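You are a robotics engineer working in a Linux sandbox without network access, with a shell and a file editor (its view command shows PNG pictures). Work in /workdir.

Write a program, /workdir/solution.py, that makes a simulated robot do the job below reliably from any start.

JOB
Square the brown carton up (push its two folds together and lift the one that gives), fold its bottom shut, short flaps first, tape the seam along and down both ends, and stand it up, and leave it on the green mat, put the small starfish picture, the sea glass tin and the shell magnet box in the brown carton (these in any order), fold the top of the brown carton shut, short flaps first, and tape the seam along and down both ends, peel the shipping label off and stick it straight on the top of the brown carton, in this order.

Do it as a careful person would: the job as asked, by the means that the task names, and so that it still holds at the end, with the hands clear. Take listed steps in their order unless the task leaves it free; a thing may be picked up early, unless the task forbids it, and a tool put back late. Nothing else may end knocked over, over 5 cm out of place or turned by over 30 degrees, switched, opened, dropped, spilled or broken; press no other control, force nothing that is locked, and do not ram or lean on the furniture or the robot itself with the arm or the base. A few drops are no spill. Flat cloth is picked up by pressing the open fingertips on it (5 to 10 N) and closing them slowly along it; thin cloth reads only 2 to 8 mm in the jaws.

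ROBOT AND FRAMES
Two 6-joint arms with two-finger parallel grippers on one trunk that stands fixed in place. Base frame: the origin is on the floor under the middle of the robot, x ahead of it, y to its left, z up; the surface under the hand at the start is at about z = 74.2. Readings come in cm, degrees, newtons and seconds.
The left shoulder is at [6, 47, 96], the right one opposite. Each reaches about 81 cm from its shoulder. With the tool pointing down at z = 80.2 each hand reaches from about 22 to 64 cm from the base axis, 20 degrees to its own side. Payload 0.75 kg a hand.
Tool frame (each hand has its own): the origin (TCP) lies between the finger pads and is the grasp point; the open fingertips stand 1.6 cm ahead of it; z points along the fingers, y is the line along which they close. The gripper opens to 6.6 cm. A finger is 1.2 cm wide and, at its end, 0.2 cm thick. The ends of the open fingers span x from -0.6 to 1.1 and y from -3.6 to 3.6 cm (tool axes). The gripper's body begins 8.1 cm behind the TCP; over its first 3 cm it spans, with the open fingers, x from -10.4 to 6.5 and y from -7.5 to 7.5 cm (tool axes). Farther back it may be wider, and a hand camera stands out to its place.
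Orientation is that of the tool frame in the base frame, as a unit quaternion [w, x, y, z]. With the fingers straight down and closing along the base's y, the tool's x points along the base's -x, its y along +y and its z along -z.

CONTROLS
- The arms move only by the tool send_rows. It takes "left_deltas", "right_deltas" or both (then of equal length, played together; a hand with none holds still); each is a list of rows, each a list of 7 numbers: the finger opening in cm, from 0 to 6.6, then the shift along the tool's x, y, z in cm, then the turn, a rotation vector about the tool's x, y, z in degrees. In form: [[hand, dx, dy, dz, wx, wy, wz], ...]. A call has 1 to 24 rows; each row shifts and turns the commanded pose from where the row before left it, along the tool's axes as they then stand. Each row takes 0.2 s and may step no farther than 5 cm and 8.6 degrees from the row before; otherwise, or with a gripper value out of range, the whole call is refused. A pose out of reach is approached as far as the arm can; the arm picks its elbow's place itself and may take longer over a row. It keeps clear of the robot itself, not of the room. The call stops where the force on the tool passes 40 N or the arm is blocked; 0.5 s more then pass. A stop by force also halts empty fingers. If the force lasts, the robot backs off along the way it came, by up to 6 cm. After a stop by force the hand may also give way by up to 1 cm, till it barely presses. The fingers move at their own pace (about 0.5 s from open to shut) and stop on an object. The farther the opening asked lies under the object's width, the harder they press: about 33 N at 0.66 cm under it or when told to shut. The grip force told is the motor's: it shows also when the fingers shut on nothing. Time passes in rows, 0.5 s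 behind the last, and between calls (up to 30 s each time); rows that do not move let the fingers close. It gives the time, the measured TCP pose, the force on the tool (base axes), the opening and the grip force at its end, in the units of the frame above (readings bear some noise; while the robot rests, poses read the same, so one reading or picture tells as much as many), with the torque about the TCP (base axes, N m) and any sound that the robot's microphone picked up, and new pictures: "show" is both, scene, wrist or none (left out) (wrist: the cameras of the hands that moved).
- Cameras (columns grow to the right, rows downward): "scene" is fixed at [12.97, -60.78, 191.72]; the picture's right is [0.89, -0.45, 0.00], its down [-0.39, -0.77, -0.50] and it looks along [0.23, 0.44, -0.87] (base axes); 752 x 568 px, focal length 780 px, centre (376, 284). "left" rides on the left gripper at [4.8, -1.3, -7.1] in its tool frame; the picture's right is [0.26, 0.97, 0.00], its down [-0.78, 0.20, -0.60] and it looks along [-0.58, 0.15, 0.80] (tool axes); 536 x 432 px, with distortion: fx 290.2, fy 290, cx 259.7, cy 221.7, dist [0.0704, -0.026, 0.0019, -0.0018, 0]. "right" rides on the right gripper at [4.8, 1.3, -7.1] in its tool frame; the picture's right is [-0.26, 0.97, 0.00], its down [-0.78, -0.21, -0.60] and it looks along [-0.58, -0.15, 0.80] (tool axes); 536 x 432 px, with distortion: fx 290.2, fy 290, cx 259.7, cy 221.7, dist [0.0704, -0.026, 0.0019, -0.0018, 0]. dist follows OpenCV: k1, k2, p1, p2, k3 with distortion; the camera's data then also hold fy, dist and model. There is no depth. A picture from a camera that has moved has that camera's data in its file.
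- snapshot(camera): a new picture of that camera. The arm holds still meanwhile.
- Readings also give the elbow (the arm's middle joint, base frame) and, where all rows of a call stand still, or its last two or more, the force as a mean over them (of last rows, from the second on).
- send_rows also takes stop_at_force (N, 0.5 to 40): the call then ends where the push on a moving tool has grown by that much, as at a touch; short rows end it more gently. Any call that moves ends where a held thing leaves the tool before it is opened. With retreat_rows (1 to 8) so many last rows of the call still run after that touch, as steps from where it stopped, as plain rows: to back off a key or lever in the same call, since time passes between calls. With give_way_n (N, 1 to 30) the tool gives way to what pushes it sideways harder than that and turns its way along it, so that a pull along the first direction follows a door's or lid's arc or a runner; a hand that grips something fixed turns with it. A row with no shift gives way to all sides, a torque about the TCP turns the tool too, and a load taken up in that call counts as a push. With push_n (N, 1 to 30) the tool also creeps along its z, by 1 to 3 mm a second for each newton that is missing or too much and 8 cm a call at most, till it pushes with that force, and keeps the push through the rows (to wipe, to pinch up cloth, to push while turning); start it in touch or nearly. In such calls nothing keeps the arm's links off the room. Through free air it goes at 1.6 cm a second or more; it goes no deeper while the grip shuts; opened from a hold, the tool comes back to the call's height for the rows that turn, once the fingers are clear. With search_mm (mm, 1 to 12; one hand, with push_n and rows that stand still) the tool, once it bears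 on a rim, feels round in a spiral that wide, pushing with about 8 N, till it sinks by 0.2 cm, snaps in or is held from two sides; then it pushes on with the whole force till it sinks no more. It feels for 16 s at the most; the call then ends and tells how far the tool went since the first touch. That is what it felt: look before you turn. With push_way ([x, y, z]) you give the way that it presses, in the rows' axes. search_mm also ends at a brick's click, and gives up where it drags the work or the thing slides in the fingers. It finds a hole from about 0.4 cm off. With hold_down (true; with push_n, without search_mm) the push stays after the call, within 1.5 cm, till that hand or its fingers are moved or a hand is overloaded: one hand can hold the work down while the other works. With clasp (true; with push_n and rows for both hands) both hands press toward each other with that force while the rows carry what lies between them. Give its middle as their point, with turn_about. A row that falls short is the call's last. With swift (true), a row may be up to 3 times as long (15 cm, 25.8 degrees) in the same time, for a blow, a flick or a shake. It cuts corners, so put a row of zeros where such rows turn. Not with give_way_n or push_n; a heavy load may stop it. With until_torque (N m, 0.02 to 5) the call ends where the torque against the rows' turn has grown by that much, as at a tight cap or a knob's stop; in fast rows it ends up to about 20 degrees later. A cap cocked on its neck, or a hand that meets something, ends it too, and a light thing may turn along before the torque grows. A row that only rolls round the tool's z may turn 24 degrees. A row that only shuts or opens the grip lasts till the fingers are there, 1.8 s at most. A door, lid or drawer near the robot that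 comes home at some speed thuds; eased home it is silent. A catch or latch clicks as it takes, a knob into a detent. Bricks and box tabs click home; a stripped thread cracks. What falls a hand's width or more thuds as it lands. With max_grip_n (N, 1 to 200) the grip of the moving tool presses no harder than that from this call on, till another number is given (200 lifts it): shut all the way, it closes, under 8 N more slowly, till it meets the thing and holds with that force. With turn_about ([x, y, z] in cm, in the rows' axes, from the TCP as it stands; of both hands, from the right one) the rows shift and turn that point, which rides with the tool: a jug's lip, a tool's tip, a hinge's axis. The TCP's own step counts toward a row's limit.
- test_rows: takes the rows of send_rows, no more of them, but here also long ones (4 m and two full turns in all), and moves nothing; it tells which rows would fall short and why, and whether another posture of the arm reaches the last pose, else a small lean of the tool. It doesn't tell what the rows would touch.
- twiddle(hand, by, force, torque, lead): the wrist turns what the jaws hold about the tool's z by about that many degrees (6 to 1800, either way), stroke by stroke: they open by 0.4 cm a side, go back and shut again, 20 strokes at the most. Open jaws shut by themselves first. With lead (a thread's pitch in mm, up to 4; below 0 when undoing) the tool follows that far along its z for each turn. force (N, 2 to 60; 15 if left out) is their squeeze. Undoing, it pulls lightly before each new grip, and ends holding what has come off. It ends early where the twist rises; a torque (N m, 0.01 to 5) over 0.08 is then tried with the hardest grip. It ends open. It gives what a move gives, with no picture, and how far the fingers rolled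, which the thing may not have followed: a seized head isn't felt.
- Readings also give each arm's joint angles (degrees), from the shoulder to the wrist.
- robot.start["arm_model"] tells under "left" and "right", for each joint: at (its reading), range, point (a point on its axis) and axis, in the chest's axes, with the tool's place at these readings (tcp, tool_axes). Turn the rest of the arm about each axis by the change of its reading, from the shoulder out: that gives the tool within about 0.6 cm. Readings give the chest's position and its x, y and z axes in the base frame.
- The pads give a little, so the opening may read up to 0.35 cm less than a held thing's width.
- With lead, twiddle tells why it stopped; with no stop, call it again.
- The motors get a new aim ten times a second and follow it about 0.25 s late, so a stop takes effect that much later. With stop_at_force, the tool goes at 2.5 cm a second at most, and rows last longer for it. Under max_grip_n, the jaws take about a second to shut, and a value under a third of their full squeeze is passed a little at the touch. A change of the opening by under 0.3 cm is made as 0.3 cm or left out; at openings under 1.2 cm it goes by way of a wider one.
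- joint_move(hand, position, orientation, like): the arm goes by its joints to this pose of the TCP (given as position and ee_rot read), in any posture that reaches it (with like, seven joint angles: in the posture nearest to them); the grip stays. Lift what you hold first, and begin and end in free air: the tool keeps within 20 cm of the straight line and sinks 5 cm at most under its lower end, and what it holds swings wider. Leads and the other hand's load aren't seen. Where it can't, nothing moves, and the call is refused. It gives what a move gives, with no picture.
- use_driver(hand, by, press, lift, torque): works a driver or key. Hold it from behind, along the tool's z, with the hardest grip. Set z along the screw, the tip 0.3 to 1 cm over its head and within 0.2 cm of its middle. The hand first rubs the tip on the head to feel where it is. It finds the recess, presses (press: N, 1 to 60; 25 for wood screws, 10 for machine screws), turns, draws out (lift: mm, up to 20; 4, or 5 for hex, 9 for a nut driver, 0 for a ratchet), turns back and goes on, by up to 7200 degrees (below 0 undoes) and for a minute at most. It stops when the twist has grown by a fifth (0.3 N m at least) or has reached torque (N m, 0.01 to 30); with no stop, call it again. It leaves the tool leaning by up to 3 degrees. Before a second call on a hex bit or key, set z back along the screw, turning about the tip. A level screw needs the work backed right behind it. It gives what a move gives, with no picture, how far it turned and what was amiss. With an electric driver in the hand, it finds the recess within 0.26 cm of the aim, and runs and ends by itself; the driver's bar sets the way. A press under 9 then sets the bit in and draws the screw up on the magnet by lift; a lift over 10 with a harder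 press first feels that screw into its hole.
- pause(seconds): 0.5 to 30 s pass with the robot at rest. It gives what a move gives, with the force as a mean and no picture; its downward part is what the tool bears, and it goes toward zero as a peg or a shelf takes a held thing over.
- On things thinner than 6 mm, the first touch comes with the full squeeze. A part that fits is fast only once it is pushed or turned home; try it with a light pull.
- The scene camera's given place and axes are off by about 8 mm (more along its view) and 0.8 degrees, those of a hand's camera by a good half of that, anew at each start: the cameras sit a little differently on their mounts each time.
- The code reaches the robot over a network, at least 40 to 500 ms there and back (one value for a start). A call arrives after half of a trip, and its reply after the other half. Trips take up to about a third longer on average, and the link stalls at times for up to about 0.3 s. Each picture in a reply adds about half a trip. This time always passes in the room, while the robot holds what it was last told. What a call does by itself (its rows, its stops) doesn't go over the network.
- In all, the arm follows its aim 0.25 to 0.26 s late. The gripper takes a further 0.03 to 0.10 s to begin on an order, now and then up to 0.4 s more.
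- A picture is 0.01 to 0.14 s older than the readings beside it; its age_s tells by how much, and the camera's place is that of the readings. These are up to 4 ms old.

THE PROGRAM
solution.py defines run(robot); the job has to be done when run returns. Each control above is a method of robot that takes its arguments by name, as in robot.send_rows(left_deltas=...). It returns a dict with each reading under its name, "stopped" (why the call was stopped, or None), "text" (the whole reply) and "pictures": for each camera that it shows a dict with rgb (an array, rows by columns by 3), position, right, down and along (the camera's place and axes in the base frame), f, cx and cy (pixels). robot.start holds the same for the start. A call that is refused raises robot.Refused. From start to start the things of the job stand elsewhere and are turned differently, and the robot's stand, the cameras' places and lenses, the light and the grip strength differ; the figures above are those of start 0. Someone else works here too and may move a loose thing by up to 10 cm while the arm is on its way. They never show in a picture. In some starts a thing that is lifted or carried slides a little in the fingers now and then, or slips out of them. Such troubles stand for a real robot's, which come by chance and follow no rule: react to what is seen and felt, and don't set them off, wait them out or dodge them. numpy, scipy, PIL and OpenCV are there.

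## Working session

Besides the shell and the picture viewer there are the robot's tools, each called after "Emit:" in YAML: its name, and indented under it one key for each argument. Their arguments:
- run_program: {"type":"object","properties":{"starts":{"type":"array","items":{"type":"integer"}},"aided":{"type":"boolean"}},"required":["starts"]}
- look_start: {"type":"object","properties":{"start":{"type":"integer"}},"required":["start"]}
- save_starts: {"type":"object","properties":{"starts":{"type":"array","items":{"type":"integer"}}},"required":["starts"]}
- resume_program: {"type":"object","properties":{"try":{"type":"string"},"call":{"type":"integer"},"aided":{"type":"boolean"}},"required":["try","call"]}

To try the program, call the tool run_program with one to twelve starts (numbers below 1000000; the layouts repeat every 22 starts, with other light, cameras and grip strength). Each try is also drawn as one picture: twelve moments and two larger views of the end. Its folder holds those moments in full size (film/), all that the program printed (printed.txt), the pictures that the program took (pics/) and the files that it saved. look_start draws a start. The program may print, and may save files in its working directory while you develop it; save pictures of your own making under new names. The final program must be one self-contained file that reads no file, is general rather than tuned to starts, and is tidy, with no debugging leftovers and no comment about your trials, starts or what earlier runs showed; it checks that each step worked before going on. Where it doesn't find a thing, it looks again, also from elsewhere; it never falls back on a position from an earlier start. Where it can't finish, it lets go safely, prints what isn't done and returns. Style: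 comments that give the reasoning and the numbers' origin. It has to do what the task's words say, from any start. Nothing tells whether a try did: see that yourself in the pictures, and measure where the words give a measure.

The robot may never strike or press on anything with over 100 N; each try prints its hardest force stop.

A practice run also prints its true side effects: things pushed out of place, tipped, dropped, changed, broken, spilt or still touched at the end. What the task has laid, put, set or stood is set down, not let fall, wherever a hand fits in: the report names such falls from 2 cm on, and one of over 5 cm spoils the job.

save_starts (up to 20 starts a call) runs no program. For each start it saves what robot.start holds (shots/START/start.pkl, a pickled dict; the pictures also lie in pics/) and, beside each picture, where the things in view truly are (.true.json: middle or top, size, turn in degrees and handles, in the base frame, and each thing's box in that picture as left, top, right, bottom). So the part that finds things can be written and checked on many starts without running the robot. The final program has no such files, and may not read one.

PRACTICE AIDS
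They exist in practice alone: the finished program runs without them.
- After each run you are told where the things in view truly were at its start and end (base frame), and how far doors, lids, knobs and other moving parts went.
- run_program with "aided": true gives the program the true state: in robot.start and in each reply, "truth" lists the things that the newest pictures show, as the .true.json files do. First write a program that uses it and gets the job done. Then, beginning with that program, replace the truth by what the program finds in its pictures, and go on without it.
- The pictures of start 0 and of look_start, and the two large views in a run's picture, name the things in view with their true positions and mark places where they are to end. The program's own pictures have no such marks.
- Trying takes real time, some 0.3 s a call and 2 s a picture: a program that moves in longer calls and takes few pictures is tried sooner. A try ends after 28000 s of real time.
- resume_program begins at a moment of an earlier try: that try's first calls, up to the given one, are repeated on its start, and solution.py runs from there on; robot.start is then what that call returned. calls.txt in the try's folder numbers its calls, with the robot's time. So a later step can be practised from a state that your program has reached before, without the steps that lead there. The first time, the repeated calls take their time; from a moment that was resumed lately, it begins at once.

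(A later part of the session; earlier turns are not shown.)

```bash
cd /workdir && cat src/l_job.py src/z_run.py src/b_arm.py
```

```text
# ----------------------------------------------------------------------------
# The job.
# ----------------------------------------------------------------------------
class Job(Labelling):
    def get_ready(self):
        for arm in self.arms:
            self.anchor(arm)
        self.find_mat()
        self.calibrate(5)

    def find_things(self):
        for arm, kinds in ((self.left, ITEMS + (LABEL,)), (self.right, (GUN,))):
            self.survey(arm, kinds)
            self.park(arm)

    def clear_up(self):
        self.slide_gun(self.gun_home)
        self.park(self.right, self.left)

    def steps(self):
        return [("find the mat and the carton", self.get_ready),
                ("find the tape gun, the label and the three things", self.find_things),
                ("square the carton up", self.square_up),
                ("stand it with its bottom up", self.stand_on_top_flaps),
                ("calibrate on the part of the mat that it has freed", lambda: self.calibrate(9)),
                ("fold and tape its bottom", self.close_end),
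                ("stand it up on the mat", self.turn_over),
                ("spread its long flaps", self.spread_long_flaps),
                ("put the three things in", self.load),
                ("fold and tape its top", self.close_end),
                ("peel the label off", self.peel_label),
                ("stick the label on", self.lay_label),
                ("smooth the label down", self.smooth_label),
                ("leave the tape gun in its place", self.clear_up)]

    def draw_back(self, arm):
        """Out of touch, as far as the range allows: back along the fingers, or with the gun up and off the carton."""
        away = unit((arm.aim[:3, 3] - self.carton.frame[:3, 3]) * (1, 1, 0)) if self.carton else 0 * Z
        ways = [Z + away / 2, Z] if arm.weight else [-arm.aim[:3, 2], Z - arm.aim[:3, 2], Z]
        for far in (7, 4):
            for way in ways:
                path = [arm.aim, shifted(arm.aim, far * unit(way))]
                if arm.leads_into(path):
                    return self.go({arm: path[1]}, 1)

    def back_off(self):
        """After a mishap: end all pushes, put down what is held and take the hands out of the way."""
        left, right = self.arms
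        right.push = 0 * Z
        if right.weight and left.push.any():  # the tape would drag the carton, so that is held till the tape is cut
            with contextlib.suppress(Trouble):
                self.anchor(right)
                self.press({left: left.push})
                x = self.roller_at(right.read)[0]
                if x < 0.5 - END:
                    self.cut_tape(x)
                else:
                    self.draw_back(right)
                    self.draw_back(right)
        for arm in self.arms:
            arm.push = 0 * Z
            self.anchor(arm)
        for arm in self.arms:
            if not len(arm.load):
                arm.carry()
                self.set_grip(max(arm.grip, 2), arm)
            if not arm.parked:
                self.draw_back(arm)
        if right.weight:
            self.put_gun_down()
        if self.item:
            self.put_item_back()
        self.park(right, left)

    def take_stock(self):
        """Find the carton again, with its flaps wherever the step that was broken off has left them."""
        if self.carton is None:
            return
        if self.carton.stance == "lying":
            self.find_carton(self.carton, self.carton.squared(4), self.carton.squared(SPRUNG), skew=20)
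            return
        sprung = [self.carton.but(flaps=(85, 85, 45, 45))] if min(self.carton.flaps[:2]) > 80 else []
        self.find_carton(self.carton, *sprung, skew=5, flaps=(0.1, 0.1, 20, 20))

    def attempt(self, name, step):
        """Do a step, with two more tries from a clean state.  False if it stays undone."""
        for tries in range(4):
            try:
                if tries:
                    self.back_off()
                    if tries == 3:
                        break
                    self.take_stock()
                step()
                return True
            except Exception as trouble:  # whatever it is, the hands must not be left pressing or holding
                print("Trouble on the way to %s: %s." % (name, trouble))
        return False


def run(robot):
    job = Job(robot)
    steps = job.steps()
    while steps and job.attempt(*steps[0]):
        del steps[0]
    if steps:
        print("Not done: %s." % "; ".join(name for name, _ in steps))
    else:
        print("The parcel is packed, taped and labelled.")
# ----------------------------------------------------------------------------
# The arms: kinematics, collision model and a planner for moves in free air.
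# Link lengths and ranges are those of robot.start["arm_model"].
# ----------------------------------------------------------------------------
TABLE = 74.0
LINKS = (((0, 0, 0), Z), ((0, 0, 0), Y), ((6, 0, 30), Y), ((0, 0, 20), Z), ((0, 0, 10), Y), ((0, 0, 10.5), Z))
LOW, HIGH = vec(-175, -104, 2, -175, -105, -175), vec(175, 70, 178, 175, 126, 175)
SLACK = -2.5  # a path may pass a limit by so many degrees; the hand then stays up to 2 cm off it
SWEEP = vec(1, 1, 0.8, 0.35, 0.4, 0.25)  # about the cm that the hand sweeps for a degree of each joint
GIVE = vec(0.33, 0.2, 0.22, 0.6, 0.3, 2.5)  # degrees that each joint yields to a N m (lag against torque read)
TIP = vec(0.25, 0, 1.6)  # middle of the fingertips, tool frame
PLINTH = (pose((-10, 0, 70)), vec(26, 70, 14))  # the robot's own platform
RESTS = [vec(-60, -15, 125, 0, 55, 0), vec(-90, 20, 100, 0, 45, 0), vec(-125, 20, 100, 0, 45, 0)]  # beside the table


def tip_at(p, R):
    return pose(p - R @ TIP, R)


def pointing(toward, tilt, x):
    """Tool axes with the fingers tipped from straight down toward a level direction, and the camera's side at x."""
    return axes(toward * sin(tilt) - Z * cos(tilt), x=x)


class Arm:
    def __init__(self, name):
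        self.name = name
        self.side = 1 if name == "left" else -1
        self.shoulder = vec(6, 47 * self.side, 96)
        self.signs = vec(-1, 1, 1, -1, 1, -1) if name == "left" else np.ones(6)
        self.camera = pose((4.8, -1.26 * self.side, -7.14),
                           axes((-0.577, 0.153 * self.side, 0.802), x=vec(0.256 * self.side, 0.967, 0)))
        self.adjust(np.zeros(16))
        self.q = self.q_read = self.read = self.motors = self.told = self.sent = self.force = None
        self.width = self.grip = 6.6
        self.rest = RESTS[0]
        self.lean, self.trim = np.zeros(6), np.zeros(6)  # see command()
        self.push = np.zeros(3)  # force to exert, base axes
        self.carry()

    def carry(self, least=-1.0, balls=(), weight=0.0, balance=TIP, point=TIP):
        """Say what the hand holds (tool frame): the opening under which it is lost, its shape as balls
        (x, y, z, radius), its weight and where that acts, and the point that works on other things.
        """
        self.least, self.load = least, np.reshape(balls, (-1, 4))
        self.weight, self.balance, self.point = weight, balance, point

    def adjust(self, errors):
        """Take on the calibration: what the joints' zeros, the shoulder and the camera's seat are off by."""
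        self.zero = errors[:6]
        self.base = pose(self.shoulder + errors[6:9], rot_exp((*errors[9:11], 0)))
        self.mount = pose(R=rot_exp((*errors[14:], 0))) @ self.camera @ pose(errors[11:14])

    def take_reading(self, reply):
        w, x, y, z = reply[self.name + "_ee_rot"]
        self.told = pose(reply[self.name + "_position"], Rotation.from_quat([x, y, z, w]).as_matrix())
        self.motors = np.delete(np.array(reply[self.name + "_joint angles"], float), 2)  # the third never turns
        self.q_read = self.motors + self.zero
        self.read = self.fk(self.q_read)
        self.force = np.array(reply[self.name + "_wrist_force"], float)
        self.width = reply[self.name + "_gripper_width"]

    @property
    def aim(self):
        return self.fk(self.q)

    @property
    def parked(self):
        return np.abs(self.q - self.rest).max() <= 5

    def frames(self, Q):
        """Origins and axes of the six joints and of the tool, for each row of joint angles."""
        A = np.radians(np.atleast_2d(Q) * self.signs)
        p, R, out = np.tile(self.base[:3, 3], (len(A), 1)), np.tile(self.base[:3, :3], (len(A), 1, 1)), []
        for k, (offset, axis) in enumerate(LINKS):
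            p = p + R @ vec(*offset)
            R = R @ Rotation.from_rotvec(A[:, k:k + 1] * axis).as_matrix()
            out.append((p, R))
        return out + [(p + 9.5 * R[:, :, 2], R)]

    def fk(self, q):
        p, R = self.frames(q)[-1]
        return pose(p[0], R[0])

    def ik(self, M):
        """Both elbow-up solutions (wrist flipped or not), and the reach that is left over."""
        M = inv(self.base) @ M
        w = M[:3, 3] - 20 * M[:3, 2]
        upper, fore, kink = np.hypot(6, 30), 30.0, heading((30, 6))
        d = np.clip(norm(w), 5, upper + fore - 1e-3)
        waist = heading(w)
        bend = np.degrees(np.arccos((d * d - upper ** 2 - fore ** 2) / (2 * upper * fore)))
        lift = np.degrees(np.arccos((d * d + upper ** 2 - fore ** 2) / (2 * upper * d)))
        shoulder, elbow = heading((w[2], norm(w[:2]))) - lift - kink, bend + kink
        W = (rot(Z, waist) @ rot(Y, shoulder + elbow)).T @ M[:3, :3]
        a, b, c = heading(W[:2, 2]), np.degrees(np.arccos(np.clip(W[2, 2], -1, 1))), heading((-W[2, 0], W[2, 1]))
        wrists = ((a, b, c), (wrap(a + 180), -b, wrap(c + 180)))
        return [vec(waist, shoulder, elbow, *t) * self.signs for t in wrists], upper + fore - norm(w)

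    def lag(self):
        """How far the working point is short of its aim."""
        return place(self.aim, self.point) - place(self.read, self.point)

    def reaching(self, point):
        """The easiest pose with the fingertips at a point: tipped away from the shoulder, short of a straight wrist."""
        away = (point - self.shoulder) * (1, 1, 0)
        return tip_at(point, pointing(unit(away), np.interp(norm(away), (32, 54), (3, 25)), -away))

    def follow(self, q, path):
        """Joint angles along the path, from q on, and their least margin to a limit in degrees."""
        Q, margin = [], np.inf
        for M in path:
            options, spare = self.ik(M)
            q = min((q + wrap(s - q) for s in options), key=lambda s: np.abs(s - q).sum())
            margin = min(margin, (q - self.zero - LOW).min(), (HIGH - q + self.zero).min(), 5 * spare)
            Q.append(q)
        return np.clip(Q, LOW + self.zero + 1, HIGH + self.zero - 1), margin

    def leads_into(self, path):
        """Whether the hand is at the start of a path, in a posture that keeps all of it in range."""
        near = steps_between(self.aim, path[0], 3, 12) == 1
        return near and self.follow(self.q, densify([[self.aim] + path], 1, 3)[0])[1] >= SLACK

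    def posture(self, path):
        """Joint angles along a path in the wrist posture that keeps all of it in range, and their margin."""
        dense = [path[0]] + densify([path], 3, 6)[0]
        options = [self.follow(q, dense) for q in self.ik(path[0])[0]]
        return max(options, key=lambda o: 100 * min(o[1], 8) - np.abs((o[0][0] - self.q) * SWEEP).sum())

    def room(self, path, boxes):
        """The least room in cm to obstacles, joint limits and a straight wrist; the fingers may touch the table."""
        Q, margin = self.posture(path)
        return min(margin / 4, np.abs(Q[:, 4]).min() / 7, self.clearance(Q, boxes, fingers=False).min())

    def roomiest(self, paths, boxes, enough):
        """The first path that has room enough, or else the one with the most."""
        rooms = []
        for path in paths:
            rooms.append(self.room(path, boxes))
            if rooms[-1] >= enough:
                break
        return paths[int(np.argmax(rooms))]

    def command(self, q):
        """The pose to send so that the joints come to rest at q.

        Each joint stays behind its command by its friction, on the side that it last moved to, and
        the shoulder also sags with the arm's weight.  The figures are a fit to the joint readings
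        after free moves; uncorrected they come to 2 cm at full reach.  trim holds the remainder.
        """
        self.lean = np.clip(self.lean + (q - self.q) / 0.2, -1, 1)
        self.q = q
        f = self.frames(q)
        out = [(f[k][0][0] - self.shoulder) @ f[0][1][0, :, 0] for k in (2, 4, 6)]
        weight = vec(0.091, 0.1, 0.042) @ out  # N m at the shoulder, from elbow, wrist and tool
        friction = vec(0.12, 0.52 + 0.055 * weight, 0.36, 0.18, 0.2, 0.2)
        sag = vec(0, 0.145 * weight - 0.45, 0.1, 0, 0, 0)
        at = f[6][0][0] + np.array([self.point, self.balance]) @ f[6][1][0].T
        forces = np.array([self.push, self.weight * Z])
        torque = [(R[0] @ axis) @ np.cross(at - p[0], forces).sum(0) / 100 for (p, R), (_, axis) in zip(f, LINKS)]
        motors = q - self.zero + self.lean * friction - sag + self.trim + GIVE * self.signs * torque
        return pose(self.shoulder) @ inv(self.base) @ self.fk(motors)

    def balls(self, Q):
        """Centres and radii of balls that cover fingers, gripper, cameras, load and links."""
        w = self.grip / 2
        hand = [(x, s * (w + y), z, r) for s in (-1, 1)
                for x, y, z, r in ((0.25, 0.2, 1, 0.7), (0, 0.7, -1.5, 1.2), (0, 1.3, -5, 2))]
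        hand += [(0, y, -10.3, 2.6) for y in (-5, 0, 5)]
        hand += [(-7.6, 0, -10.6, 3.2), (-4, 0, -12, 2.5), (4.8, 0, -8.8, 2.4), (0, 0, -14.5, 3.6), (0, 0, -20, 4)]
        hand = np.vstack([hand, self.load])
        f = self.frames(Q)
        centres, radii = [f[6][0][:, None] + np.einsum("nij,kj->nki", f[6][1], hand[:, :3])], list(hand[:, 3])
        for a, b, shares, r in ((2, 4, (0, 0.2, 0.4, 0.6, 0.8), 4), (1, 2, (0.4, 0.7), 5)):
            centres.append(np.stack([f[a][0] * (1 - t) + f[b][0] * t for t in shares], 1))
            radii += [r] * len(shares)
        return np.concatenate(centres, 1), np.array(radii)

    def shape(self, q=None):
        """Corners of convex parts that cover the arm, at q or as it stands: the two fingers first."""
        f = [pose(p[0], R[0]) for p, R in self.frames(self.q_read if q is None else q)]
        fingers = [np.vstack([block(f[6] @ pose((0.25, s * (self.width / 2 + 0.15), 1.5)), (1.0, 0.4, 0.3)),
                              block(f[6] @ pose((0, s * (self.width / 2 + 1.5), -6)), (2.8, 2.0, 0.1))])
                   for s in (-1, 1)]
        hand = [block(f[6] @ pose((x, 0, z)), half) for x, z, half in
                ((0, -9.5, (3.5, 8, 3.5)), (-2, -11.5, (9.5, 3.5, 4)), (0, -18, (4, 4.5, 6)))]
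        return fingers + hand + [np.vstack([block(f[a], 4.5), block(f[b], 5.5)]) for a, b in ((4, 2), (2, 1))]

    def clearance(self, Q, boxes, other=None, fingers=True):
        """Free space round the arm for each row of joint angles; boxes are (pose, half sizes)."""
        P, r = self.balls(Q)
        free = (P[..., 2] - TABLE - r)[:, 0 if fingers else 6:].min(1)
        base = (pose(self.shoulder - Z * 6), vec(9, 9, 10))
        for M, half in [PLINTH, base] + boxes:
            e = np.abs((P - M[:3, 3]) @ M[:3, :3]) - half
            gaps = norm(np.maximum(e, 0), axis=-1) + np.minimum(e.max(-1), 0) - r
            free = np.minimum(free, gaps[:, :-2 if M is base[0] else None].min(1))  # the upper arm sits on the base
        # From about 0.15 N m on, a load swivels between the fingers: that counts as an obstacle too.
        twist = np.cross(self.balance, self.frames(Q)[-1][1][:, 2])[:, 1] * self.weight
        free = np.minimum(free, 15 - np.abs(twist))
        if other:
            C, s = other.balls(other.q_read)
            free = np.minimum(free, (norm(P[:, :, None] - C[0], axis=-1) - r[:, None] - s).min((1, 2)) - 1.5)
        return free


def joint_line(corners, step):
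    out = [corners[0][None]]
    for a, b in zip(corners, corners[1:]):
        out.append(np.linspace(a, b, int(np.abs((b - a) * SWEEP).sum() / step) + 2)[1:])
    return np.vstack(out)


def plan(start, goal, clearance, margin=3.0):
    """Corners of a short joint path that keeps the margin, except close to its two ends."""
    ends, rng = clearance(np.array([start, goal])), np.random.default_rng(0)

    def keeps_clear(Q):
        allowed = [c - 0.3 + 0.12 * np.abs((Q - q) * SWEEP).sum(1) for c, q in zip(ends, (start, goal))]
        return clearance(Q) >= np.minimum(margin, np.minimum(*allowed))

    for spread in (0, 6, 12, 24, 48):  # up to two corners, ever farther from the straight line and mostly above it
        aside = rng.normal(size=(150 if spread else 1, 6)) / np.sqrt(SWEEP) - (0, 1, 0, 0, 0, 0)
        vias = np.clip(np.linspace(start, goal, len(aside)) + spread * aside, LOW + 8, HIGH - 8)
        nodes = np.vstack([start, goal, vias[keeps_clear(vias)]])
        is_free = functools.cache(lambda a, b: keeps_clear(joint_line(nodes[[a, b]], 3)).all())
        lengths = norm((nodes[:, None] - nodes) * SWEEP, axis=-1)
        lengths += 3 * (lengths > 0)  # what a corner costs
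        for index in np.argsort(lengths[0][:, None] + lengths + lengths[1], axis=None):
            a, b = divmod(int(index), len(nodes))
            if is_free(0, a) and is_free(b, 1) and is_free(a, b):
                return list(nodes[list(dict.fromkeys((0, a, b, 1)))])
    raise Trouble("no free way for the arm")


class Mover:
    """Moves both arms to poses in the base frame."""

    def __init__(self, robot):
        self.robot = robot
        self.left, self.right = self.arms = Arm("left"), Arm("right")
        self.heard = ""  # the sounds since a step last cleared this
        self.take(robot.start)
        for arm in self.arms:
            arm.q = arm.q_read

    def take(self, reply):
        self.reply = reply
        self.heard += "".join(line for line in reply.get("text", "").splitlines() if line.startswith("heard"))
        for arm in self.arms:
            arm.take_reading(reply)

    def other(self, arm):
        return self.left if arm is self.right else self.right

    def obstacles(self):
        return []

    def jump(self, arm, q):
        """Go straight to joint angles, by the joints.  False if the robot refuses that."""
        sent = arm.command(q)
        x, y, z, w = Rotation.from_matrix(sent[:3, :3]).as_quat().tolist()
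        try:
            self.take(self.robot.joint_move(hand=arm.name, position=sent[:3, 3].tolist(), orientation=[w, x, y, z],
                                            like=np.insert(q - arm.zero, 2, 0).tolist()))
        except self.robot.Refused:
            return False
        arm.sent = sent
        return True

    def anchor(self, arm):
        """Rows are relative, so the commanded pose has to be known: a joint move in place sets it."""
        arm.trim, arm.sent = np.zeros(6), arm.told
        self.jump(arm, arm.q_read)

    def play(self, tracks, push=None, **options):
        """Play joint paths of equal length, {arm: rows of joint angles}; push ramps to {arm: force}."""
        arms, done, count = list(tracks), 0, len(next(iter(tracks.values())))
        ramps = {arm: np.linspace(arm.push, force, count + 1)[1:] for arm, force in (push or {}).items()}
        while done < count:
            rows, index = {arm: [] for arm in arms}, []
            for k in range(done, count):
                if len(index) > 21:  # a call takes 24 rows, and a step may have to be split in three
                    break
                for arm, ramp in ramps.items():
                    arm.push = ramp[k]
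                split = densify([[arm.sent, arm.command(tracks[arm][k])] for arm in arms], 4.9, 8.4)
                for arm, poses in zip(arms, split):
                    for M in poses:
                        D, arm.sent = inv(arm.sent) @ M, M
                        rows[arm].append([float(arm.grip), *D[:3, 3].tolist(), *rot_log(D[:3, :3]).tolist()])
                index += [k] * len(split[0])
            self.take(self.robot.send_rows(**{arm.name + "_deltas": rows[arm] for arm in arms}, **options))
            done, stopped = index[-1] + 1, self.reply["stopped"]
            if stopped:  # that makes the measured pose the commanded one, also for a hand that was holding still
                for arm in self.arms:
                    arm.q, arm.sent = arm.q_read if arm in arms else arm.q, arm.told
                holding = {arm: arm.push for arm in self.arms if arm not in arms and arm.push.any()}
                if holding and "held thing left" in stopped:
                    self.press(holding)
            for arm in arms:
                if arm.width < arm.least:
                    arm.carry()
                    arm.push = 0 * Z
                    raise Slipped("the %s hand lost its hold" % arm.name)
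            if stopped:
                if "held thing left" not in stopped:
                    raise (Shortfall if "blocked" in stopped else Trouble)("the arm was stopped: " + stopped)
                # That stop also comes when card slides out from between open fingers, which does no harm.
                done = int(np.argmin(sum(np.abs((tracks[arm][:done] - arm.q) * SWEEP).sum(1) for arm in arms))) + 1
                done = min(max(done, index[0] + 1), count - 1) if index[0] < count - 1 else count
            elif "out of reach" in self.reply["text"]:
                goals = {arm: tracks[arm][done - 1] for arm in arms}
                for arm in arms:
                    self.anchor(arm)
                if any(steps_between(arm.read, arm.fk(q), 3, 12) > 1 or np.abs(arm.q - q).max() > 45
                       for arm, q in goals.items()):
                    raise Shortfall("a pose was out of reach")
                for arm, q in goals.items():
                    arm.q = q

    def go(self, paths, step=2.0, turn=6.0, **options):
        """Straight moves through {arm: pose or list of poses}; step and turn are those of one row."""
        lists = [[arm.aim] + (p if isinstance(p, list) else [p]) for arm, p in paths.items()]
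        tracks = {}
        for arm, path in zip(paths, densify(lists, step, turn)):
            tracks[arm], margin = arm.follow(arm.q, path)
            if margin < SLACK:
                raise Trouble("the path is out of the %s arm's range" % arm.name)
        self.play(tracks, **options)

    def nudge(self, arm, d, step=1.0):
        self.go({arm: shifted(arm.aim, d)}, step)

    def settle(self, *arms, within=0.2):
        """In free air: take out what the readings show to be left of the lag."""
        for _ in range(3):
            off = [arm for arm in arms if norm(arm.read[:3, 3] - arm.aim[:3, 3]) > within]
            if not off:
                break
            for arm in off:
                miss = arm.q - arm.q_read
                arm.trim = np.clip(arm.trim + miss, -3, 3)
                arm.lean = np.clip(arm.lean + miss / 0.4, -1, 1)
            self.play({arm: [arm.q] * 2 for arm in off})

    def press(self, forces, rows=5, **options):
        self.play({arm: np.array([arm.q] * rows) for arm in forces}, forces, **options)

    def feel(self, arm, way, reach):
        """Step along a way till the hand falls behind, and leave the aim at the touch.  False if nothing is there.

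        The forces read are mostly friction; 5 mm of lag are about 2 N.
        """
        first, lags = arm.aim, []
        for gone in np.arange(0.8, reach, 0.35):
            self.go({arm: shifted(first, way * gone)}, 0.2)
            lags.append(arm.lag() @ way)
            if lags[-1] > min(lags[-4:]) + 0.5:
                arm.q = arm.follow(arm.q, [shifted(first, way * (gone - lags[-1] + min(lags[-4:])))])[0][0]
                return True
        return False

    def creep(self, arm, goal):
        """Go to a pose in short steps, each worth about 10 N if it meets something.  False if it does."""
        way = unit(goal[:3, 3] - arm.aim[:3, 3])
        for M in densify([[arm.aim, goal]], 0.6, 3)[0]:
            self.go({arm: M})
            if arm.lag() @ way > 0.7:
                arm.q = arm.q_read
                return False
        return True

    def let_up(self, *arms):
        """End a push before the hands move on, or they would drag what they pressed."""
        self.go({arm: shifted(arm.aim, -0.8 * unit(arm.push)) for arm in arms}, 0.3, push={arm: 0 * Z for arm in arms})

    def set_grip(self, width, *arms, **options):
        for arm in arms:
            arm.grip = width
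        self.play({arm: np.array([arm.q] * 3) for arm in arms}, **options)

    def travel(self, arm, goal, then=(), grip=None):
        """Go round all obstacles to joint angles, or to a pose in a posture that suits the poses to come."""
        if goal.ndim == 2:
            (goal, *_), margin = arm.posture([goal] + list(then))
            if margin < SLACK:
                raise Trouble("the path is out of the %s arm's range" % arm.name)
        arm.grip, arm.trim, boxes = arm.grip if grip is None else grip, arm.trim / 2, self.obstacles()
        for last_try in (False, False, True):
            corners = plan(arm.q, goal, lambda Q: arm.clearance(Q, boxes, self.other(arm)))
            try:
                return self.trace(arm, corners)
            except Shortfall:
                if last_try:
                    raise

    def trace(self, arm, corners):
        """Follow straight lines between joint angles."""
        rows, step = [], 2 if arm.weight > 2 else 3.5  # far out, the shoulder cannot lift a load fast
        for leg in zip(corners, corners[1:]):
            Q = joint_line(leg, 0.6)
            p, R = arm.frames(Q)[-1]
            straight, last = np.nonzero(np.abs(Q[:, 4]) < 12)[0], 0
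            for k in range(1, len(Q)):
                if len(straight) and k == straight[0] + 1:  # rows cannot steer a wrist that is nearly straight
                    self.play({arm: rows + [Q[k - 1]]})
                    rows, last = [], straight[-1] if self.jump(arm, Q[straight[-1]]) else k - 1
                if k > last and (k == len(Q) - 1 or np.trace(R[last].T @ R[k + 1]) < 1 + 2 * cos(7.3)
                                 or norm(p[k + 1] - p[last]) > step or np.abs(Q[k + 1] - Q[last]).max() > 9):
                    rows, last = rows + [Q[k]], k
        self.play({arm: rows or [corners[-1]]})

    def approach(self, paths, grip):
        """Bring the hands to the first poses of {arm: path}."""
        for arm, path in paths.items():
            self.travel(arm, path[0], path[1:], grip)
        self.settle(*paths)

    def park(self, *arms):
        for arm in arms:
            if not arm.parked:
                self.travel(arm, arm.rest)
```

```bash
cd /workdir && cat src/f_sight.py src/d_things.py; cat tmp/lat.py; cat dev/set.sh
```

```text
# ----------------------------------------------------------------------------
# Looking: where the mat, the carton and the loose things are.
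# ----------------------------------------------------------------------------
# What the arms keep off without looking: all that lies low on the table, and the leaflet,
# a tent 27 cm high whose front leans back by 20 degrees, from 4 cm or more behind the mat.
LOW_THINGS = (pose((55, 0, TABLE)), vec(38, 70, 6))
LEAFLET = (pose((61.5, -11, TABLE), rot(Y, 20)) @ pose((12, 0, 14)), vec(12, 31, 14))
SURE = 0.62  # a thing's score: shadows and other things come to 0.56, the thing itself mostly to over 0.7
GRID = slab(range(-14, 15, 2), range(-20, 21, 2), MAT)


class Sight(Mover):
    def __init__(self, robot):
        super().__init__(robot)
        self.scene = self.scene_as_told = View(robot.start["pictures"]["scene"]).pose
        self.casts = {name: View(picture).cast() for name, picture in robot.start["pictures"].items()}
        self.mat = self.carton = None
        self.places = {}  # {kind: pose} of what lies on the table
        self.sightings = []  # of the mat's grid
        self.rng = np.random.default_rng(0)
        self.clutter = False  # scene pixels that have the carton's colour but are not the carton

    def things(self, but=None):
        leaflet = shifted(LEAFLET[0], X * (0 if self.mat is None else max(0, self.mat[0, 3] - 42.5))), LEAFLET[1]
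        return [leaflet] + [(M @ B, half) for kind, M in self.places.items() if kind is not but
                            for B, half in kind.boxes]

    def obstacles(self):
        return [LOW_THINGS] + self.things() + (self.carton.boxes() if self.carton else [])

    def look(self, arm=None):
        """A picture from a hand's camera, or else from the scene camera."""
        name = arm.name if arm else "scene"
        self.take(self.robot.pause(seconds=0.5))
        view = View(self.robot.snapshot(camera=name)["pictures"][name], self.casts[name])
        if arm:
            view.pose = arm.read @ arm.mount
            view.hide(arm.shape()[:2] + self.other(arm).shape())
        else:
            view.pose = self.scene
            view.hide(self.left.shape() + self.right.shape())
            view.clear *= np.logical_not(self.clutter & (view.card > 0.2))
        return view

    def rests(self, arm):
        """An arm's resting postures; those that hide over 30 % of the work from the scene camera come last."""
        view, work = View(self.robot.start["pictures"]["scene"]), slab(range(24, 63, 2), range(-30, 31, 2), TABLE)

        def hidden(q):
            return view.sample(view.paint([(corners, 1) for corners in arm.shape(q)]), work[None]).mean()

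        return sorted(RESTS, key=lambda q: max(hidden(q), 0.3))

    def find_mat(self):
        """The mat and the flat carton, as the scene camera tells them before it is calibrated."""
        for choice in range(len(RESTS)):
            for arm in self.arms:
                arm.rest = self.rests(arm)[choice]
                self.park(arm)
            view = self.look()
            mat, _ = view.search(GREEN_MAT, (45, 0), 25, GREEN_MAT.turns, 0.5)
            flat, _ = view.search(FLAT_CARTON, mat, 18, FLAT_CARTON.turns, 0.5)

            def parts(p):
                return GREEN_MAT.at(level_pose(*p[:3])) + Carton("lying", *p[3:], skew=2).parts()

            fit, agreement = view.match([view.green, view.card], parts, (*mat, *flat), (2, 2, 4) * 2)
            if agreement > 0.8:
                self.mat, self.carton = level_pose(*fit[:3]), Carton("lying", *fit[3:], skew=2)
                carton = cv2.dilate(view.paint(self.carton.parts()), np.ones((13, 13))) > 0
                self.clutter = cv2.dilate(np.uint8((view.card > 0.2) & ~carton), np.ones((3, 3))) > 0
                return
        raise Trouble("the mat with the flat carton was not found")

    def grid_views(self, arm):
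        """Joint angles from which the hand's camera sees much of the grid, each unlike those before."""
        rng, boxes, (M, half), views = self.rng, self.obstacles(), self.carton.bounds(), []
        spots = place(self.mat, GRID)
        spots = spots[(np.abs(place(inv(M), spots)) > half + 0.5).any(1)]
        for _ in range(1500):
            way = rot_exp((*rng.normal(size=2) * 22, 0)) @ -Z
            R = axes(way, x=rng.normal(size=3)) @ rot(X, -12)  # the fingers hide the lower part of the picture
            camera = pose(rng.choice(spots) - way * rng.uniform(22, 32), R)
            Q, margin = arm.follow(arm.ik(camera @ inv(arm.mount))[0][rng.integers(2)], [camera @ inv(arm.mount)])
            if margin > 8 and way[2] < -0.75 and arm.clearance(Q, boxes, self.other(arm))[0] > 3:
                x, y, z = place(inv(camera), spots).T
                rays = spots + np.linspace(0, 1, 25)[:, None, None] * (camera[:3, 3] - spots)
                hidden = (np.abs(place(inv(M), rays)) < half).all(2).any(0)
                views.append((Q[0], ((abs(x) < 0.8 * z) & (abs(y + 0.3 * z) < 0.4 * z) & ~hidden).sum()))
        taken = [motors + arm.zero for a, motors, *_ in self.sightings if a is arm]
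        for _ in range(min(10, len(views))):
            q, _ = max(views, key=lambda v: v[1] * min([norm(v[0] - t) for t in taken] + [130]))
            taken.append(q)
            yield q

    def calibrate_arms(self, wanted):
        """Take pictures of the grid till each hand has about so many that agree."""
        def missing(arm):
            return wanted - sum(sighting[0] is arm for sighting in self.sightings)

        for _ in range(3):
            for arm in filter(missing, self.arms):
                for q in self.grid_views(arm):
                    self.travel(arm, q, grip=6.6)
                    grid = read_grid(self.look(arm), self.mat, self.carton)
                    self.sightings += [(arm, arm.motors, *grid)] if grid else []
                    if not missing(arm):
                        break
                self.park(arm)
            if self.sightings:
                zeros = [arm.zero for arm in self.arms]
                self.mat, self.sightings = calibrate(self.arms, self.sightings, self.mat)
                for arm, zero in zip(self.arms, zeros):
                    arm.q = arm.q + arm.zero - zero
            if max(map(missing, self.arms)) <= 1:
                return
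        if max(map(missing, self.arms)) > wanted - 3:
            raise Trouble("the mat's grid could not be read")

    def calibrate(self, wanted):
        """The arms by the grid, and then the scene camera by the mat's outline."""
        self.calibrate_arms(wanted)
        self.scene = self.scene_as_told
        view, carton = self.look(), self.carton

        def camera(p):
            return self.scene @ pose(p[:3], rot_exp(p[3:6]))

        def parts(p):  # moving the things the other way is the same as moving the camera
            things = GREEN_MAT.at(self.mat) + carton.changed(p[6:]).parts()
            return [(place(self.scene @ inv(camera(p)), corners), number) for corners, number in things]

        fit, _ = view.match([view.green, view.card], parts, np.zeros(10), (0.8, 0.8, 1.2, 0.8, 0.8, 0.8, 3, 3, 5, 0.5))
        self.scene, self.carton = camera(fit), carton.changed(fit[6:10])

    def find_carton(self, *guesses, skew=0.01, flaps=()):
        """Fit the carton to a scene picture, and tell by how many cm it had to be moved.

        It is in one of the guessed states; skew and flaps say how far those may be off the guess.
        """
        view, best = self.look(), None
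        spread = (4, 4, 10, skew, *flaps)
        # Someone may have moved it by 10 cm: where the fit is poor, begin from places round about.
        for x, y in [(0, 0)] + [(8 * cos(a), 8 * sin(a)) for a in range(0, 360, 60)]:
            for guess in guesses or [self.carton]:
                def parts(p):
                    return GREEN_MAT.at(self.mat) + start.changed(p).parts()

                start = guess.changed((x, y, 0, 0))
                fit, agreement = view.match([view.green, view.card], parts, np.zeros(len(spread)), spread,
                                            (16, 8, 4, 2, 1))
                if best is None or view.misfit < best[0]:
                    best = view.misfit, agreement, start.changed(fit)
            if best[1] > 0.92:
                break
        if best[1] < 0.8:
            raise Trouble("the carton is not as it should be")
        before, self.carton = self.carton, best[2]
        return self.carton.off(before)

    def look_from(self, arm, spot, far, tilts=(0, 15, 30, 45), sides=range(0, 360, 45)):
        """Look at a spot with a hand's camera, at the first of the tilts that the arm allows.  None if none is."""
        options, boxes = [], self.obstacles()
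        for tilt in tilts:
            for side in sides if tilt else [0]:
                way = pointing(rot(Z, side) @ X, tilt, Y)[:, 2]
                for turn in range(0, 360, 30):
                    M = pose(spot - far * way, axes(way, x=rot(Z, turn) @ X) @ rot(X, -15)) @ inv(arm.mount)
                    Q, margin = arm.posture([M])
                    if margin > 5 and arm.clearance(Q, boxes, self.other(arm))[0] > 2:
                        options.append(Q[0])
            if options:
                self.travel(arm, min(options, key=lambda q: np.abs((q - arm.q) * SWEEP).sum()), grip=6.6)
                return self.look(arm)
        return None

    def bare_mat(self, view):
        """The mat's pixels, as its edge could pass for a thing's."""
        mat = (view.paint(GREEN_MAT.at(self.mat)) > 0) & (view.green > 0.3)
        return cv2.dilate(np.uint8(mat), np.ones((7, 7))) > 0

    def spot(self, view, kind, centre, reach):
        """The likeliest pose of a loose thing in a view, and its score."""
        M, score = view.find(kind, centre, reach, self.bare_mat(view))
        if kind is GUN and score:  # its parts lie at different heights, which the flat pattern ignores
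            fit, _ = view.match([view.blue, view.orange], lambda p: GUN.at(M @ level_pose(*p)),
                                (0, 0, 0), (1, 1, 4), (4, 2, 1))
            M = M @ level_pose(*fit)
        return M, score

    def survey(self, arm, kinds):
        """Find things on an arm's side of the table with its camera."""
        scores = dict.fromkeys(kinds, 0.5)  # in glaring light a thing may never score more than a little over that

        def spots():
            """Where they were last, where the scene camera sees something like them, and then all over."""
            yield from [self.places[kind][:2, 3] for kind in kinds if kind in self.places]
            self.park(arm)
            scene = self.look()
            for kind in kinds:
                if scores[kind] < SURE:
                    yield scene.search(kind, (50, 32 * arm.side), 25, kind.turns, 0.4, self.bare_mat(scene))[0][:2]
            yield from [(x, y * arm.side) for y in (38, 22, 50) for x in (42, 60, 30)]

        for x, y in spots():
            view = self.look_from(arm, vec(x, y, TABLE + 3), 40)
            for kind in kinds if view else []:
                M, score = self.spot(view, kind, (x, y), 25)
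                taken = any(norm((M - P)[:2, 3]) < 4 for other, P in self.places.items() if other is not kind)
                if score > max(scores[kind], SURE * taken):
                    self.places[kind], scores[kind] = M, score
            if min(scores.values()) > SURE:
                break
        for kind in kinds:
            if scores[kind] == 0.5:
                raise Trouble("the %s was not found" % kind.name)

    def is_still_there(self, arm, kind):
        """A last look from just over a thing, where too little of it shows to do more than check."""
        view, M = self.look(arm), self.places[kind]
        turns = [heading(M[:, 0]) + turn for turn in (-20, 0, 20)]
        (x, y, _), _ = view.search(kind, M[:2, 3], 10, turns, 0.2, self.bare_mat(view))
        return norm((x, y) - M[:2, 3]) < 1.2

    def reach_for(self, arm, kind, choose, grip):
        """Bring a hand over a loose thing and look again from there, as it may be moved meanwhile.

        choose gives the path for the thing's pose; its first pose has the thing in the hand's picture.
        """
        for _ in range(5):
            before = self.places[kind]
            path = choose(before)
            self.approach({arm: path}, grip)
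            M, score = self.spot(self.look(arm), kind, before[:2, 3], 12)
            M = pose(M[:3, 3], before[:3, :3]) if kind is TIN else M
            if score > 0.35 and steps_between(M, before, 1.5, 8) == 1:
                self.places[kind] = M
                return [M @ inv(before) @ P for P in path]
            if score > SURE:
                self.places[kind] = M
            else:
                self.survey(arm, [kind])
        raise Trouble("the %s could not be made out from close by" % kind.name)


# ----------------------------------------------------------------------------
# The things of the job, as measured in pictures of them.
# ----------------------------------------------------------------------------
MAT = 74.2  # height of the mat's top
HALF_LONG, HALF_SHORT, HALF_WALL, FLAP, CARD = 11.0, 7.5, 4.8, 7.45, 0.35


def slab(xs, ys, zs):
    return np.array([(x, y, z) for x in xs for y in ys for z in np.atleast_1d(zs)], float)


def drum(x, y, radius, zs):
    return np.array([(x + radius * cos(a), y + radius * sin(a), z)
                     for a in range(0, 360, 15) for z in np.atleast_1d(zs)])


def box(xs, ys, top, M=np.eye(4)):
    """An obstacle that stands on the table: its pose and half sizes."""
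    low, high = vec(xs[0], ys[0], TABLE), vec(xs[1], ys[1], top)
    return M @ pose((low + high) / 2), (high - low) / 2


class Kind:
    """A thing's looks: convex parts, each with the values that it has in the named maps of a View.

    Its frame lies on the floor, so z is the height that a part has while the thing is on the table.
    Without maps the values are colours, for a light in which the table in the thing's shadow reads 136.
    """

    def __init__(self, name, level, parts, boxes=(), maps=None, turns=range(0, 360, 10)):
        self.name, self.level, self.parts, self.boxes, self.turns = name, level, parts, boxes, turns
        self.maps = maps or ("shade", "redness", "blueness")
        self.values = [v if maps else tones(np.log(vec(*v) / 136)) for _, v in parts]

    def at(self, M):
        return [(place(M, corners), int(np.argmax(v)) + 1) for corners, v in self.parts]

    def pattern(self, cell):
        """The thing from above with a rim of table round it, and the place of the first pixel."""
        corners = np.vstack([c[:, :2] for c, _ in self.parts])
        low, size = corners.min(0) - 0.8, np.round((np.ptp(corners, axis=0) + 1.6) / cell).astype(int) + 1
        image = np.zeros((4 * size[1], 4 * size[0], len(self.maps)), np.float32)
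        for (c, _), value in zip(self.parts, self.values):
            outline = cv2.convexHull(np.float32((c[:, :2] - low) / cell * 4 + 1.5))
            cv2.fillPoly(image, [np.round(outline * 16).astype(np.int32)], [float(v) for v in value], shift=4)
        return cv2.GaussianBlur(cv2.resize(image, tuple(size), interpolation=cv2.INTER_AREA), (0, 0), 0.2 / cell), low


WHITE = (205, 200, 198)
GREEN_MAT = Kind("green mat", MAT, [(slab((-15, 15), (-22, 22), MAT), [1])], maps=["mat"], turns=range(-30, 31, 3))
FLAT_CARTON = Kind("carton", 75, [(slab((-18.7, 18.7), (-12.3, 12.3), 75), [1])],
                   maps=["card"], turns=range(-180, 0, 3))
TIN = Kind("sea glass tin", 77.6, [(drum(0, 0, 2.7, 77.6), WHITE), (drum(0, 0, 2.4, 77.6), (95, 160, 170))],
           [box((-2.7, 2.7), (-2.7, 2.7), 77.6)], turns=[0])
MAGNETS = Kind("shell magnet box", 77.2,
               [(slab((-4, 4), (-2.5, 2.5), 77.2), WHITE), (slab((-4, 4), (-2.5, -1), 77.2), (135, 165, 171)),
                (slab((-3.3, 3.3), (0.5, 1.3), 77.2), (150, 148, 148))], [box((-4, 4), (-2.5, 2.5), 77.2)])
PICTURE = Kind("starfish picture", 76.6,  # sky, sea, surf, sand, the starfish and a piece of glass
               [(slab((-5, 5), ys, 76.6), colour) for ys, colour in (((1.2, 2.6), (185, 198, 205)), (
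                   (-0.7, 1.2), (140, 178, 190)), ((-1.8, -0.7), WHITE), ((-2.6, -1.8), (220, 200, 170)))]
               + [(place(level_pose(2.3, 0.1, a), slab((0, 2), (-0.5, 0.5), 76.6)), (205, 175, 140))
                  for a in range(10, 360, 72)]
               + [(drum(-2.8, -0.7, 0.9, 76.6), (135, 188, 165))],
               [box((-5, 5), (-2.6, 2.6), 77.2)])
# x runs from the handle to the roll; the roll's axis is upright while the gun lies on the table.
GUN = Kind("tape gun", 79, [(slab((-15.35, -2.2), (-2.7, -0.7), (75.8, 77.9)), (1, 0)),
                            (drum(3.9, 0.8, 5.4, (74.6, 79.4)), (0, 1)), (drum(3.9, 0.8, 3.7, 79.6), (1, 0))],
           [box((-15.5, 0), (-3, -0.4), 78.2), box((6, 15.5), (-6.5, 2), 80)]
           + [box((-5.4, 5.4), (-2.7, 2.7), 80, level_pose(3.9, 0.8, a)) for a in (0, 60, 120)],
           maps=["blue", "orange"])
# The label on its feeder; its end with the bar code stands free from x = -5.7 to -2.2.
LABEL = Kind("shipping label", 81.5,
             [(slab((-2.2, 8), (-5.7, 5.7), 81.5), (65, 65, 78)), (slab((-5.7, 5.7), (-3.8, 3.8), 81.5), WHITE),
              (slab((-4.4, -2.3), (-2.9, 2.9), 81.5), (135, 133, 131)),
              (slab((-0.8, 0.3), (-3.1, 3.1), 81.5), (190, 150, 145))],
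             [box((-2.4, 8.6), (-6, 6), 81.6), box((-5.7, 0), (-3.8, 3.8), 81.6)])
ITEMS = (PICTURE, MAGNETS, TIN)


class Carton:
    """The carton's state.  Its frame has x along the long walls and z toward the flaps that are worked on.

    It lies on a long wall (flat at skew 2, square at 90), or stands on its top flaps, or on its bottom.
    flaps are the angles of the short (-x, +x) and the long flaps (-y, +y): 0 is straight, 90 is shut.
    """

    def __init__(self, stance, x, y, turn, skew=90, flaps=(0, 0, 0, 0)):
        self.stance, self.x, self.y, self.turn, self.skew, self.flaps = stance, x, y, turn, skew, tuple(flaps)

    def but(self, **changes):
        return Carton(**{**vars(self), **changes})

    def changed(self, p):
        """With x, y, turn, skew and perhaps the flaps changed by these amounts."""
        flaps = np.add(self.flaps, p[4:]) if len(p) > 4 else self.flaps
        return Carton(self.stance, self.x + p[0], self.y + p[1], self.turn + p[2], self.skew + p[3], flaps)

    def off(self, other):
        """How far it is from another place, in cm; 4 degrees of turn move its ends by about 1 cm."""
        return max(norm((self.x - other.x, self.y - other.y)), abs(self.turn - other.turn) / 4)

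    def squared(self, skew):
        """Opened to this skew while its lower wall stays where it is."""
        return self.changed((*self.frame[:2, 0] * HALF_SHORT * (cos(skew) - cos(self.skew)), 0, skew - self.skew))

    @property
    def frame(self):
        if self.stance == "lying":
            return level_pose(self.x, self.y, self.turn, MAT + CARD + HALF_SHORT * sin(self.skew)) @ pose(R=rot(X, 90))
        foot = FLAP + 0.15 if self.stance == "on flaps" else CARD / 2
        return level_pose(self.x, self.y, self.turn, MAT + foot + HALF_WALL)

    @property
    def rim(self):
        return self.frame @ pose(Z * HALF_WALL)

    @property
    def top(self):
        """On the shut flaps."""
        return self.frame @ pose(Z * (HALF_WALL + CARD / 2))

    def parts(self):
        across, frame, parts = vec(cos(self.skew), sin(self.skew), 0), self.frame, []
        sides = [(s * HALF_LONG * X, across * HALF_SHORT, s * np.cross(across, Z)) for s in (-1, 1)]
        sides += [(s * HALF_SHORT * across, X * HALF_LONG, s * Y) for s in (-1, 1)]
        for (middle, along, out), angle in zip(sides, self.flaps):
            spans = [(middle - Z * HALF_WALL, Z * 2 * HALF_WALL, out)]
            spans += [(middle + Z * HALF_WALL, (Z * cos(angle) - out * sin(angle)) * FLAP,
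                       out * cos(angle) + Z * sin(angle))]
            spans += [(middle - Z * HALF_WALL, -out * FLAP, -Z) if self.stance == "on bottom" else
                      (middle - Z * HALF_WALL, -Z * FLAP, out)]
            for foot, span, face in spans:
                corners = foot + out * CARD / 2 + (SIGNS + (0, 1, 0)) @ np.array([along, span / 2, face * CARD / 2])
                parts.append((place(frame, corners), 2))
        return parts

    def bounds(self):
        corners = place(inv(self.frame), np.vstack([c for c, _ in self.parts()]))
        low, high = corners.min(0), corners.max(0)
        return self.frame @ pose((low + high) / 2), (high - low) / 2

    def boxes(self):
        """The carton as obstacles; flaps that are spread count by themselves, as a hand may go under them."""
        boxes = [self.but(flaps=np.maximum(self.flaps, 0)).bounds()]
        for angle, (corners, _) in zip(self.flaps, self.parts()[1::3]):
            edges = (corners[[4, 2, 1]] - corners[0]).T / 2
            if angle < -10:
                boxes.append((pose(corners.mean(0), edges / norm(edges, axis=0)), norm(edges, axis=0)))
        return boxes


import sys,re,glob,numpy as np
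rows=[];pairs=[]
for f in sorted(sum([glob.glob(f'/workdir/runs/{r}_start*/log.txt') for r in sys.argv[1:]],[])):
    L=open(f).read().split('\n'); sw=None; G=None; seq=[]; on=False; retry=''; fit=None; lag=0
    for i,l in enumerate(L):
        m=re.match(r'   swivel (.*)',l)
        if m:
            sw=float(m.group(1))
            if on: retry+=' %.1f@%d'%(sw,len(seq))
        m=re.match(r'\d+ +r\[(.*?)\] e\[(.*?)\]',l)
        if m: e=np.array(m.group(2).split(),float); lag=-(e[0]*0.74+e[1]*0.67)
        m=re.search(r'G\[(\S+) (\S+) (\S+)\] tw(\S+),(\S+)',l)
        if m: G=[float(x) for x in m.groups()]
        m=re.match(r'   in hand \[(.*)\] agree (.*)',l)
        if m and sw:
            n=re.search(r'G\[(\S+) (\S+) (\S+)\] tw(\S+),(\S+)',L[i+1])
            if n and float(m.group(2))>0.85: pairs.append((float(m.group(1).split()[3]),sw-float(n.group(5)),float(m.group(2)),f.split('/')[-2][-2:]))
        if 'heard: rip' in l and not on: on=True; seq=[]; retry=''; sw0=sw
        if on and 'heard: rip' in l:
            n=re.search(r'G\[(\S+) (\S+) (\S+)\] tw(\S+),(\S+)',' '.join(L[i+1:i+3])); g=[float(x) for x in n.groups()] if n else G
            seq.append(g[2]+12*np.sin(np.radians(g[4])))
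        if on and ('snap' in l): on=False; print(f.split('/')[-2],sw0,' '.join('%4.1f'%x for x in seq),'|',retry)
print(' '.join('%s:%.0f/%.0f'%(s,a,b) for a,b,c,s in sorted(pairs,key=lambda p:p[1]) if a>5.5 or b>5.5))
print(np.mean([(a,b) for a,b,c,s in pairs if a<=5.5 and b<=5.5],0),np.std([(a,b) for a,b,c,s in pairs if a<=5.5 and b<=5.5],0))
#!/bin/bash
# set.sh CK UNTIL INSPECT
cd /workdir; sed -i "s/^CK=.*/CK=$1; UNTIL=${2:-None}; INSPECT=${3:-False}/" dev/y1.py; dev/mk.sh dev/y1.py
```

```bash
cd /workdir && python3 tmp/lat.py 084 086; cat tmp/far.py; python3 tmp/far.py 084 086 2>&1 | tail -40
```

```text
084_start39 4.8  0.2  0.4  0.2  0.5  0.4  0.5  0.4  0.5  0.6  0.7 | 
084_start39 4.8  0.5  0.3  0.3 -0.2  0.1  0.4  0.3  0.6  0.6  0.5 | 
084_start45 4.8 -0.6 -0.6 -0.6 -0.6 -0.1  0.0 -0.0  0.3 -0.3 -0.0 | 
084_start45 4.8 -0.6 | 
084_start45 4.8 -0.3  0.0 -0.2  0.0  0.3  0.0  0.0 | 
084_start52 4.8 -0.3 -0.4 -0.3 -0.4 -0.4 -0.4 -0.6 -0.0 -0.1  0.0  0.4  0.0  0.3 |  4.8@3
084_start52 4.8  0.2 | 
084_start52 4.8  0.2  0.4 -0.1 -0.1  0.1  0.4 -0.2  0.1 |  4.8@7
084_start58 4.8  0.4  0.3  0.4  0.4  0.4  0.4  0.4  0.6  1.0  1.3  0.8 | 
084_start58 4.8  0.3 -0.0  0.3 -0.5  0.3  0.4  0.4  0.7  0.5  0.2 | 
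084_start59 4.8  1.0  1.0  1.0  0.8  0.7  0.8  1.0  0.7  0.7 | 
084_start59 4.8  0.4  0.1  0.3 -0.1  0.2 -0.0  0.4  0.2  0.4 | 
084_start60 4.8  0.7  0.8  0.8  0.8  1.0  0.8  0.8  0.8  1.1  1.1 | 
084_start60 4.8  0.3  0.3  0.1 -0.2  0.1  0.1  0.1  0.1  0.1  0.1  0.1 | 
084_start61 4.8  0.3  0.3  0.3  0.6  0.4  0.4  0.4  0.7  0.7  1.1 | 
084_start61 4.8  0.4  0.4  0.4 -0.1  0.3  0.3  0.3  0.7  0.6  0.3 | 
084_start62 4.8  0.7  0.9  0.4  0.1  0.2 -0.2 -0.2  0.1  0.4  0.5  1.0 |  4.8@2 8.8@2 0.8@2
084_start62 4.8  0.8  0.5  0.5  0.1  0.1  0.2 -0.1  0.1  0.7  0.4  0.6  0.6 | 
084_start63 4.8 -0.3 -0.3 -0.3  0.0  0.0 -0.1  0.2  0.4  0.4 | 
084_start63 4.8 -0.2 -0.2 -0.2 -0.5  0.1 -0.2  0.0  0.3  0.2  0.2 | 
084_start69 4.8  0.2 -0.3 -0.0 -0.0 -0.3 -0.1  0.2  0.4 -0.1  0.5 | 
084_start69 4.8  0.1  0.1  0.3 -0.5 -0.2 -0.1  0.1  0.0  0.4 -0.2  0.1 | 
084_start77 4.8  0.7  0.4  0.4  0.4  1.1  1.2  0.3  1.0 | 
084_start77 4.8  0.2  0.3  0.2 -0.3 -0.3 -0.2 -0.0  0.3  0.3  0.5 | 
084_start77 4.8  0.6  0.6  0.6  0.4  0.3  0.3  0.4  0.7  0.7  1.0 | 
084_start79 4.8  0.7  0.7  0.7  0.8  0.8  0.8  0.8  1.0  0.8  0.6  0.5 |  4.8@6 4.8@9 8.8@9 0.8@9
084_start79 4.8  0.5  0.3  0.2  0.3  0.3  0.3  0.1  0.4  0.7  0.4  1.2  0.1 |  4.8@11 8.8@11 0.8@11
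086_start20 4.8  0.7  0.4  0.4  0.6  0.7  0.6  0.1  0.7  0.6  0.7  0.9 |  4.8@6 8.8@6 0.8@6
086_start20 4.8  0.6  0.6  0.8  0.9  1.0  1.1 |  4.8@6 8.8@6 0.8@6 4.8@6
086_start20 10.4  0.8  0.7  1.0  1.0  1.0  0.8  0.8  0.8  0.5  1.1 | 
086_start20 4.8 -0.1 | 
086_start20 4.8  0.2  0.2  0.1  0.4  0.4  0.5  0.7  0.7  1.0 | 
086_start92 4.8  0.5  0.8  0.8  1.1  0.9  0.9  0.8  0.6  0.8  0.5  0.8 |  4.8@9 8.8@9 0.8@9
086_start92 4.8  0.5  0.5  0.3  0.1  0.4  0.4  0.5  0.3  0.8  0.8  0.8 -0.5 |  4.8@11 8.8@11 0.8@11
086_start93 4.8  0.3  0.3  0.6  0.4  0.7  0.8  0.7  0.5  0.4  0.6  1.0 | 
086_start93 4.8 -0.3 -0.3 -0.3 -0.3 -0.0 -0.2 -0.0  0.2  0.2  0.5  0.8 | 
086_start93 4.8 -0.4 -0.1 -0.0  0.1  0.0  0.1  0.3  0.5  0.5  0.6 | 
086_start96 4.8  0.4  0.4  0.1  0.4  0.4  0.1  0.1  0.2  0.7  0.6  0.8 | 
086_start96 4.8  0.1 | 
086_start96 4.8  0.0  0.3 -0.2 -0.2 -0.3  0.1  0.3  0.0  0.3 | 
20:10/4 60:6/5 77:10/5 20:8/5 45:4/6 59:6/6 61:5/6 62:7/6 63:5/6 93:4/6 45:4/7 45:6/7 52:4/7 58:5/7 20:10/7 52:6/8 58:8/8 69:3/8 69:10/8 77:9/8 20:8/8 45:4/9 59:10/9 20:10/9 52:12/11
[3.86170213 3.45957447] [0.65054909 0.99523537]
import sys,re
L=open(sys.argv[1]).read().split('\n'); which=[int(a) for a in sys.argv[3:]]; n=int(sys.argv[2])
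ks=[i for i,l in enumerate(L) if 'snap' in l]
for w in which:
    k=ks[w]; out=[]
    for l in L[k-n:k+2]:
        if l.startswith('    T'):
            m=re.search(r'C\[.*',l); 
            if out and m: out[-1]+='  '+m.group(0)
        else: out.append(re.sub(r'\s+',' ',l))
    print('\n'.join(o[:150] for o in out)); print('---')
Traceback (most recent call last):
  File "/workdir/tmp/far.py", line 2, in <module>
    L=open(sys.argv[1]).read().split('\n'); which=[int(a) for a in sys.argv[3:]]; n=int(sys.argv[2])
      ~~~~^^^^^^^^^^^^^
FileNotFoundError: [Errno 2] No such file or directory: '084'
```

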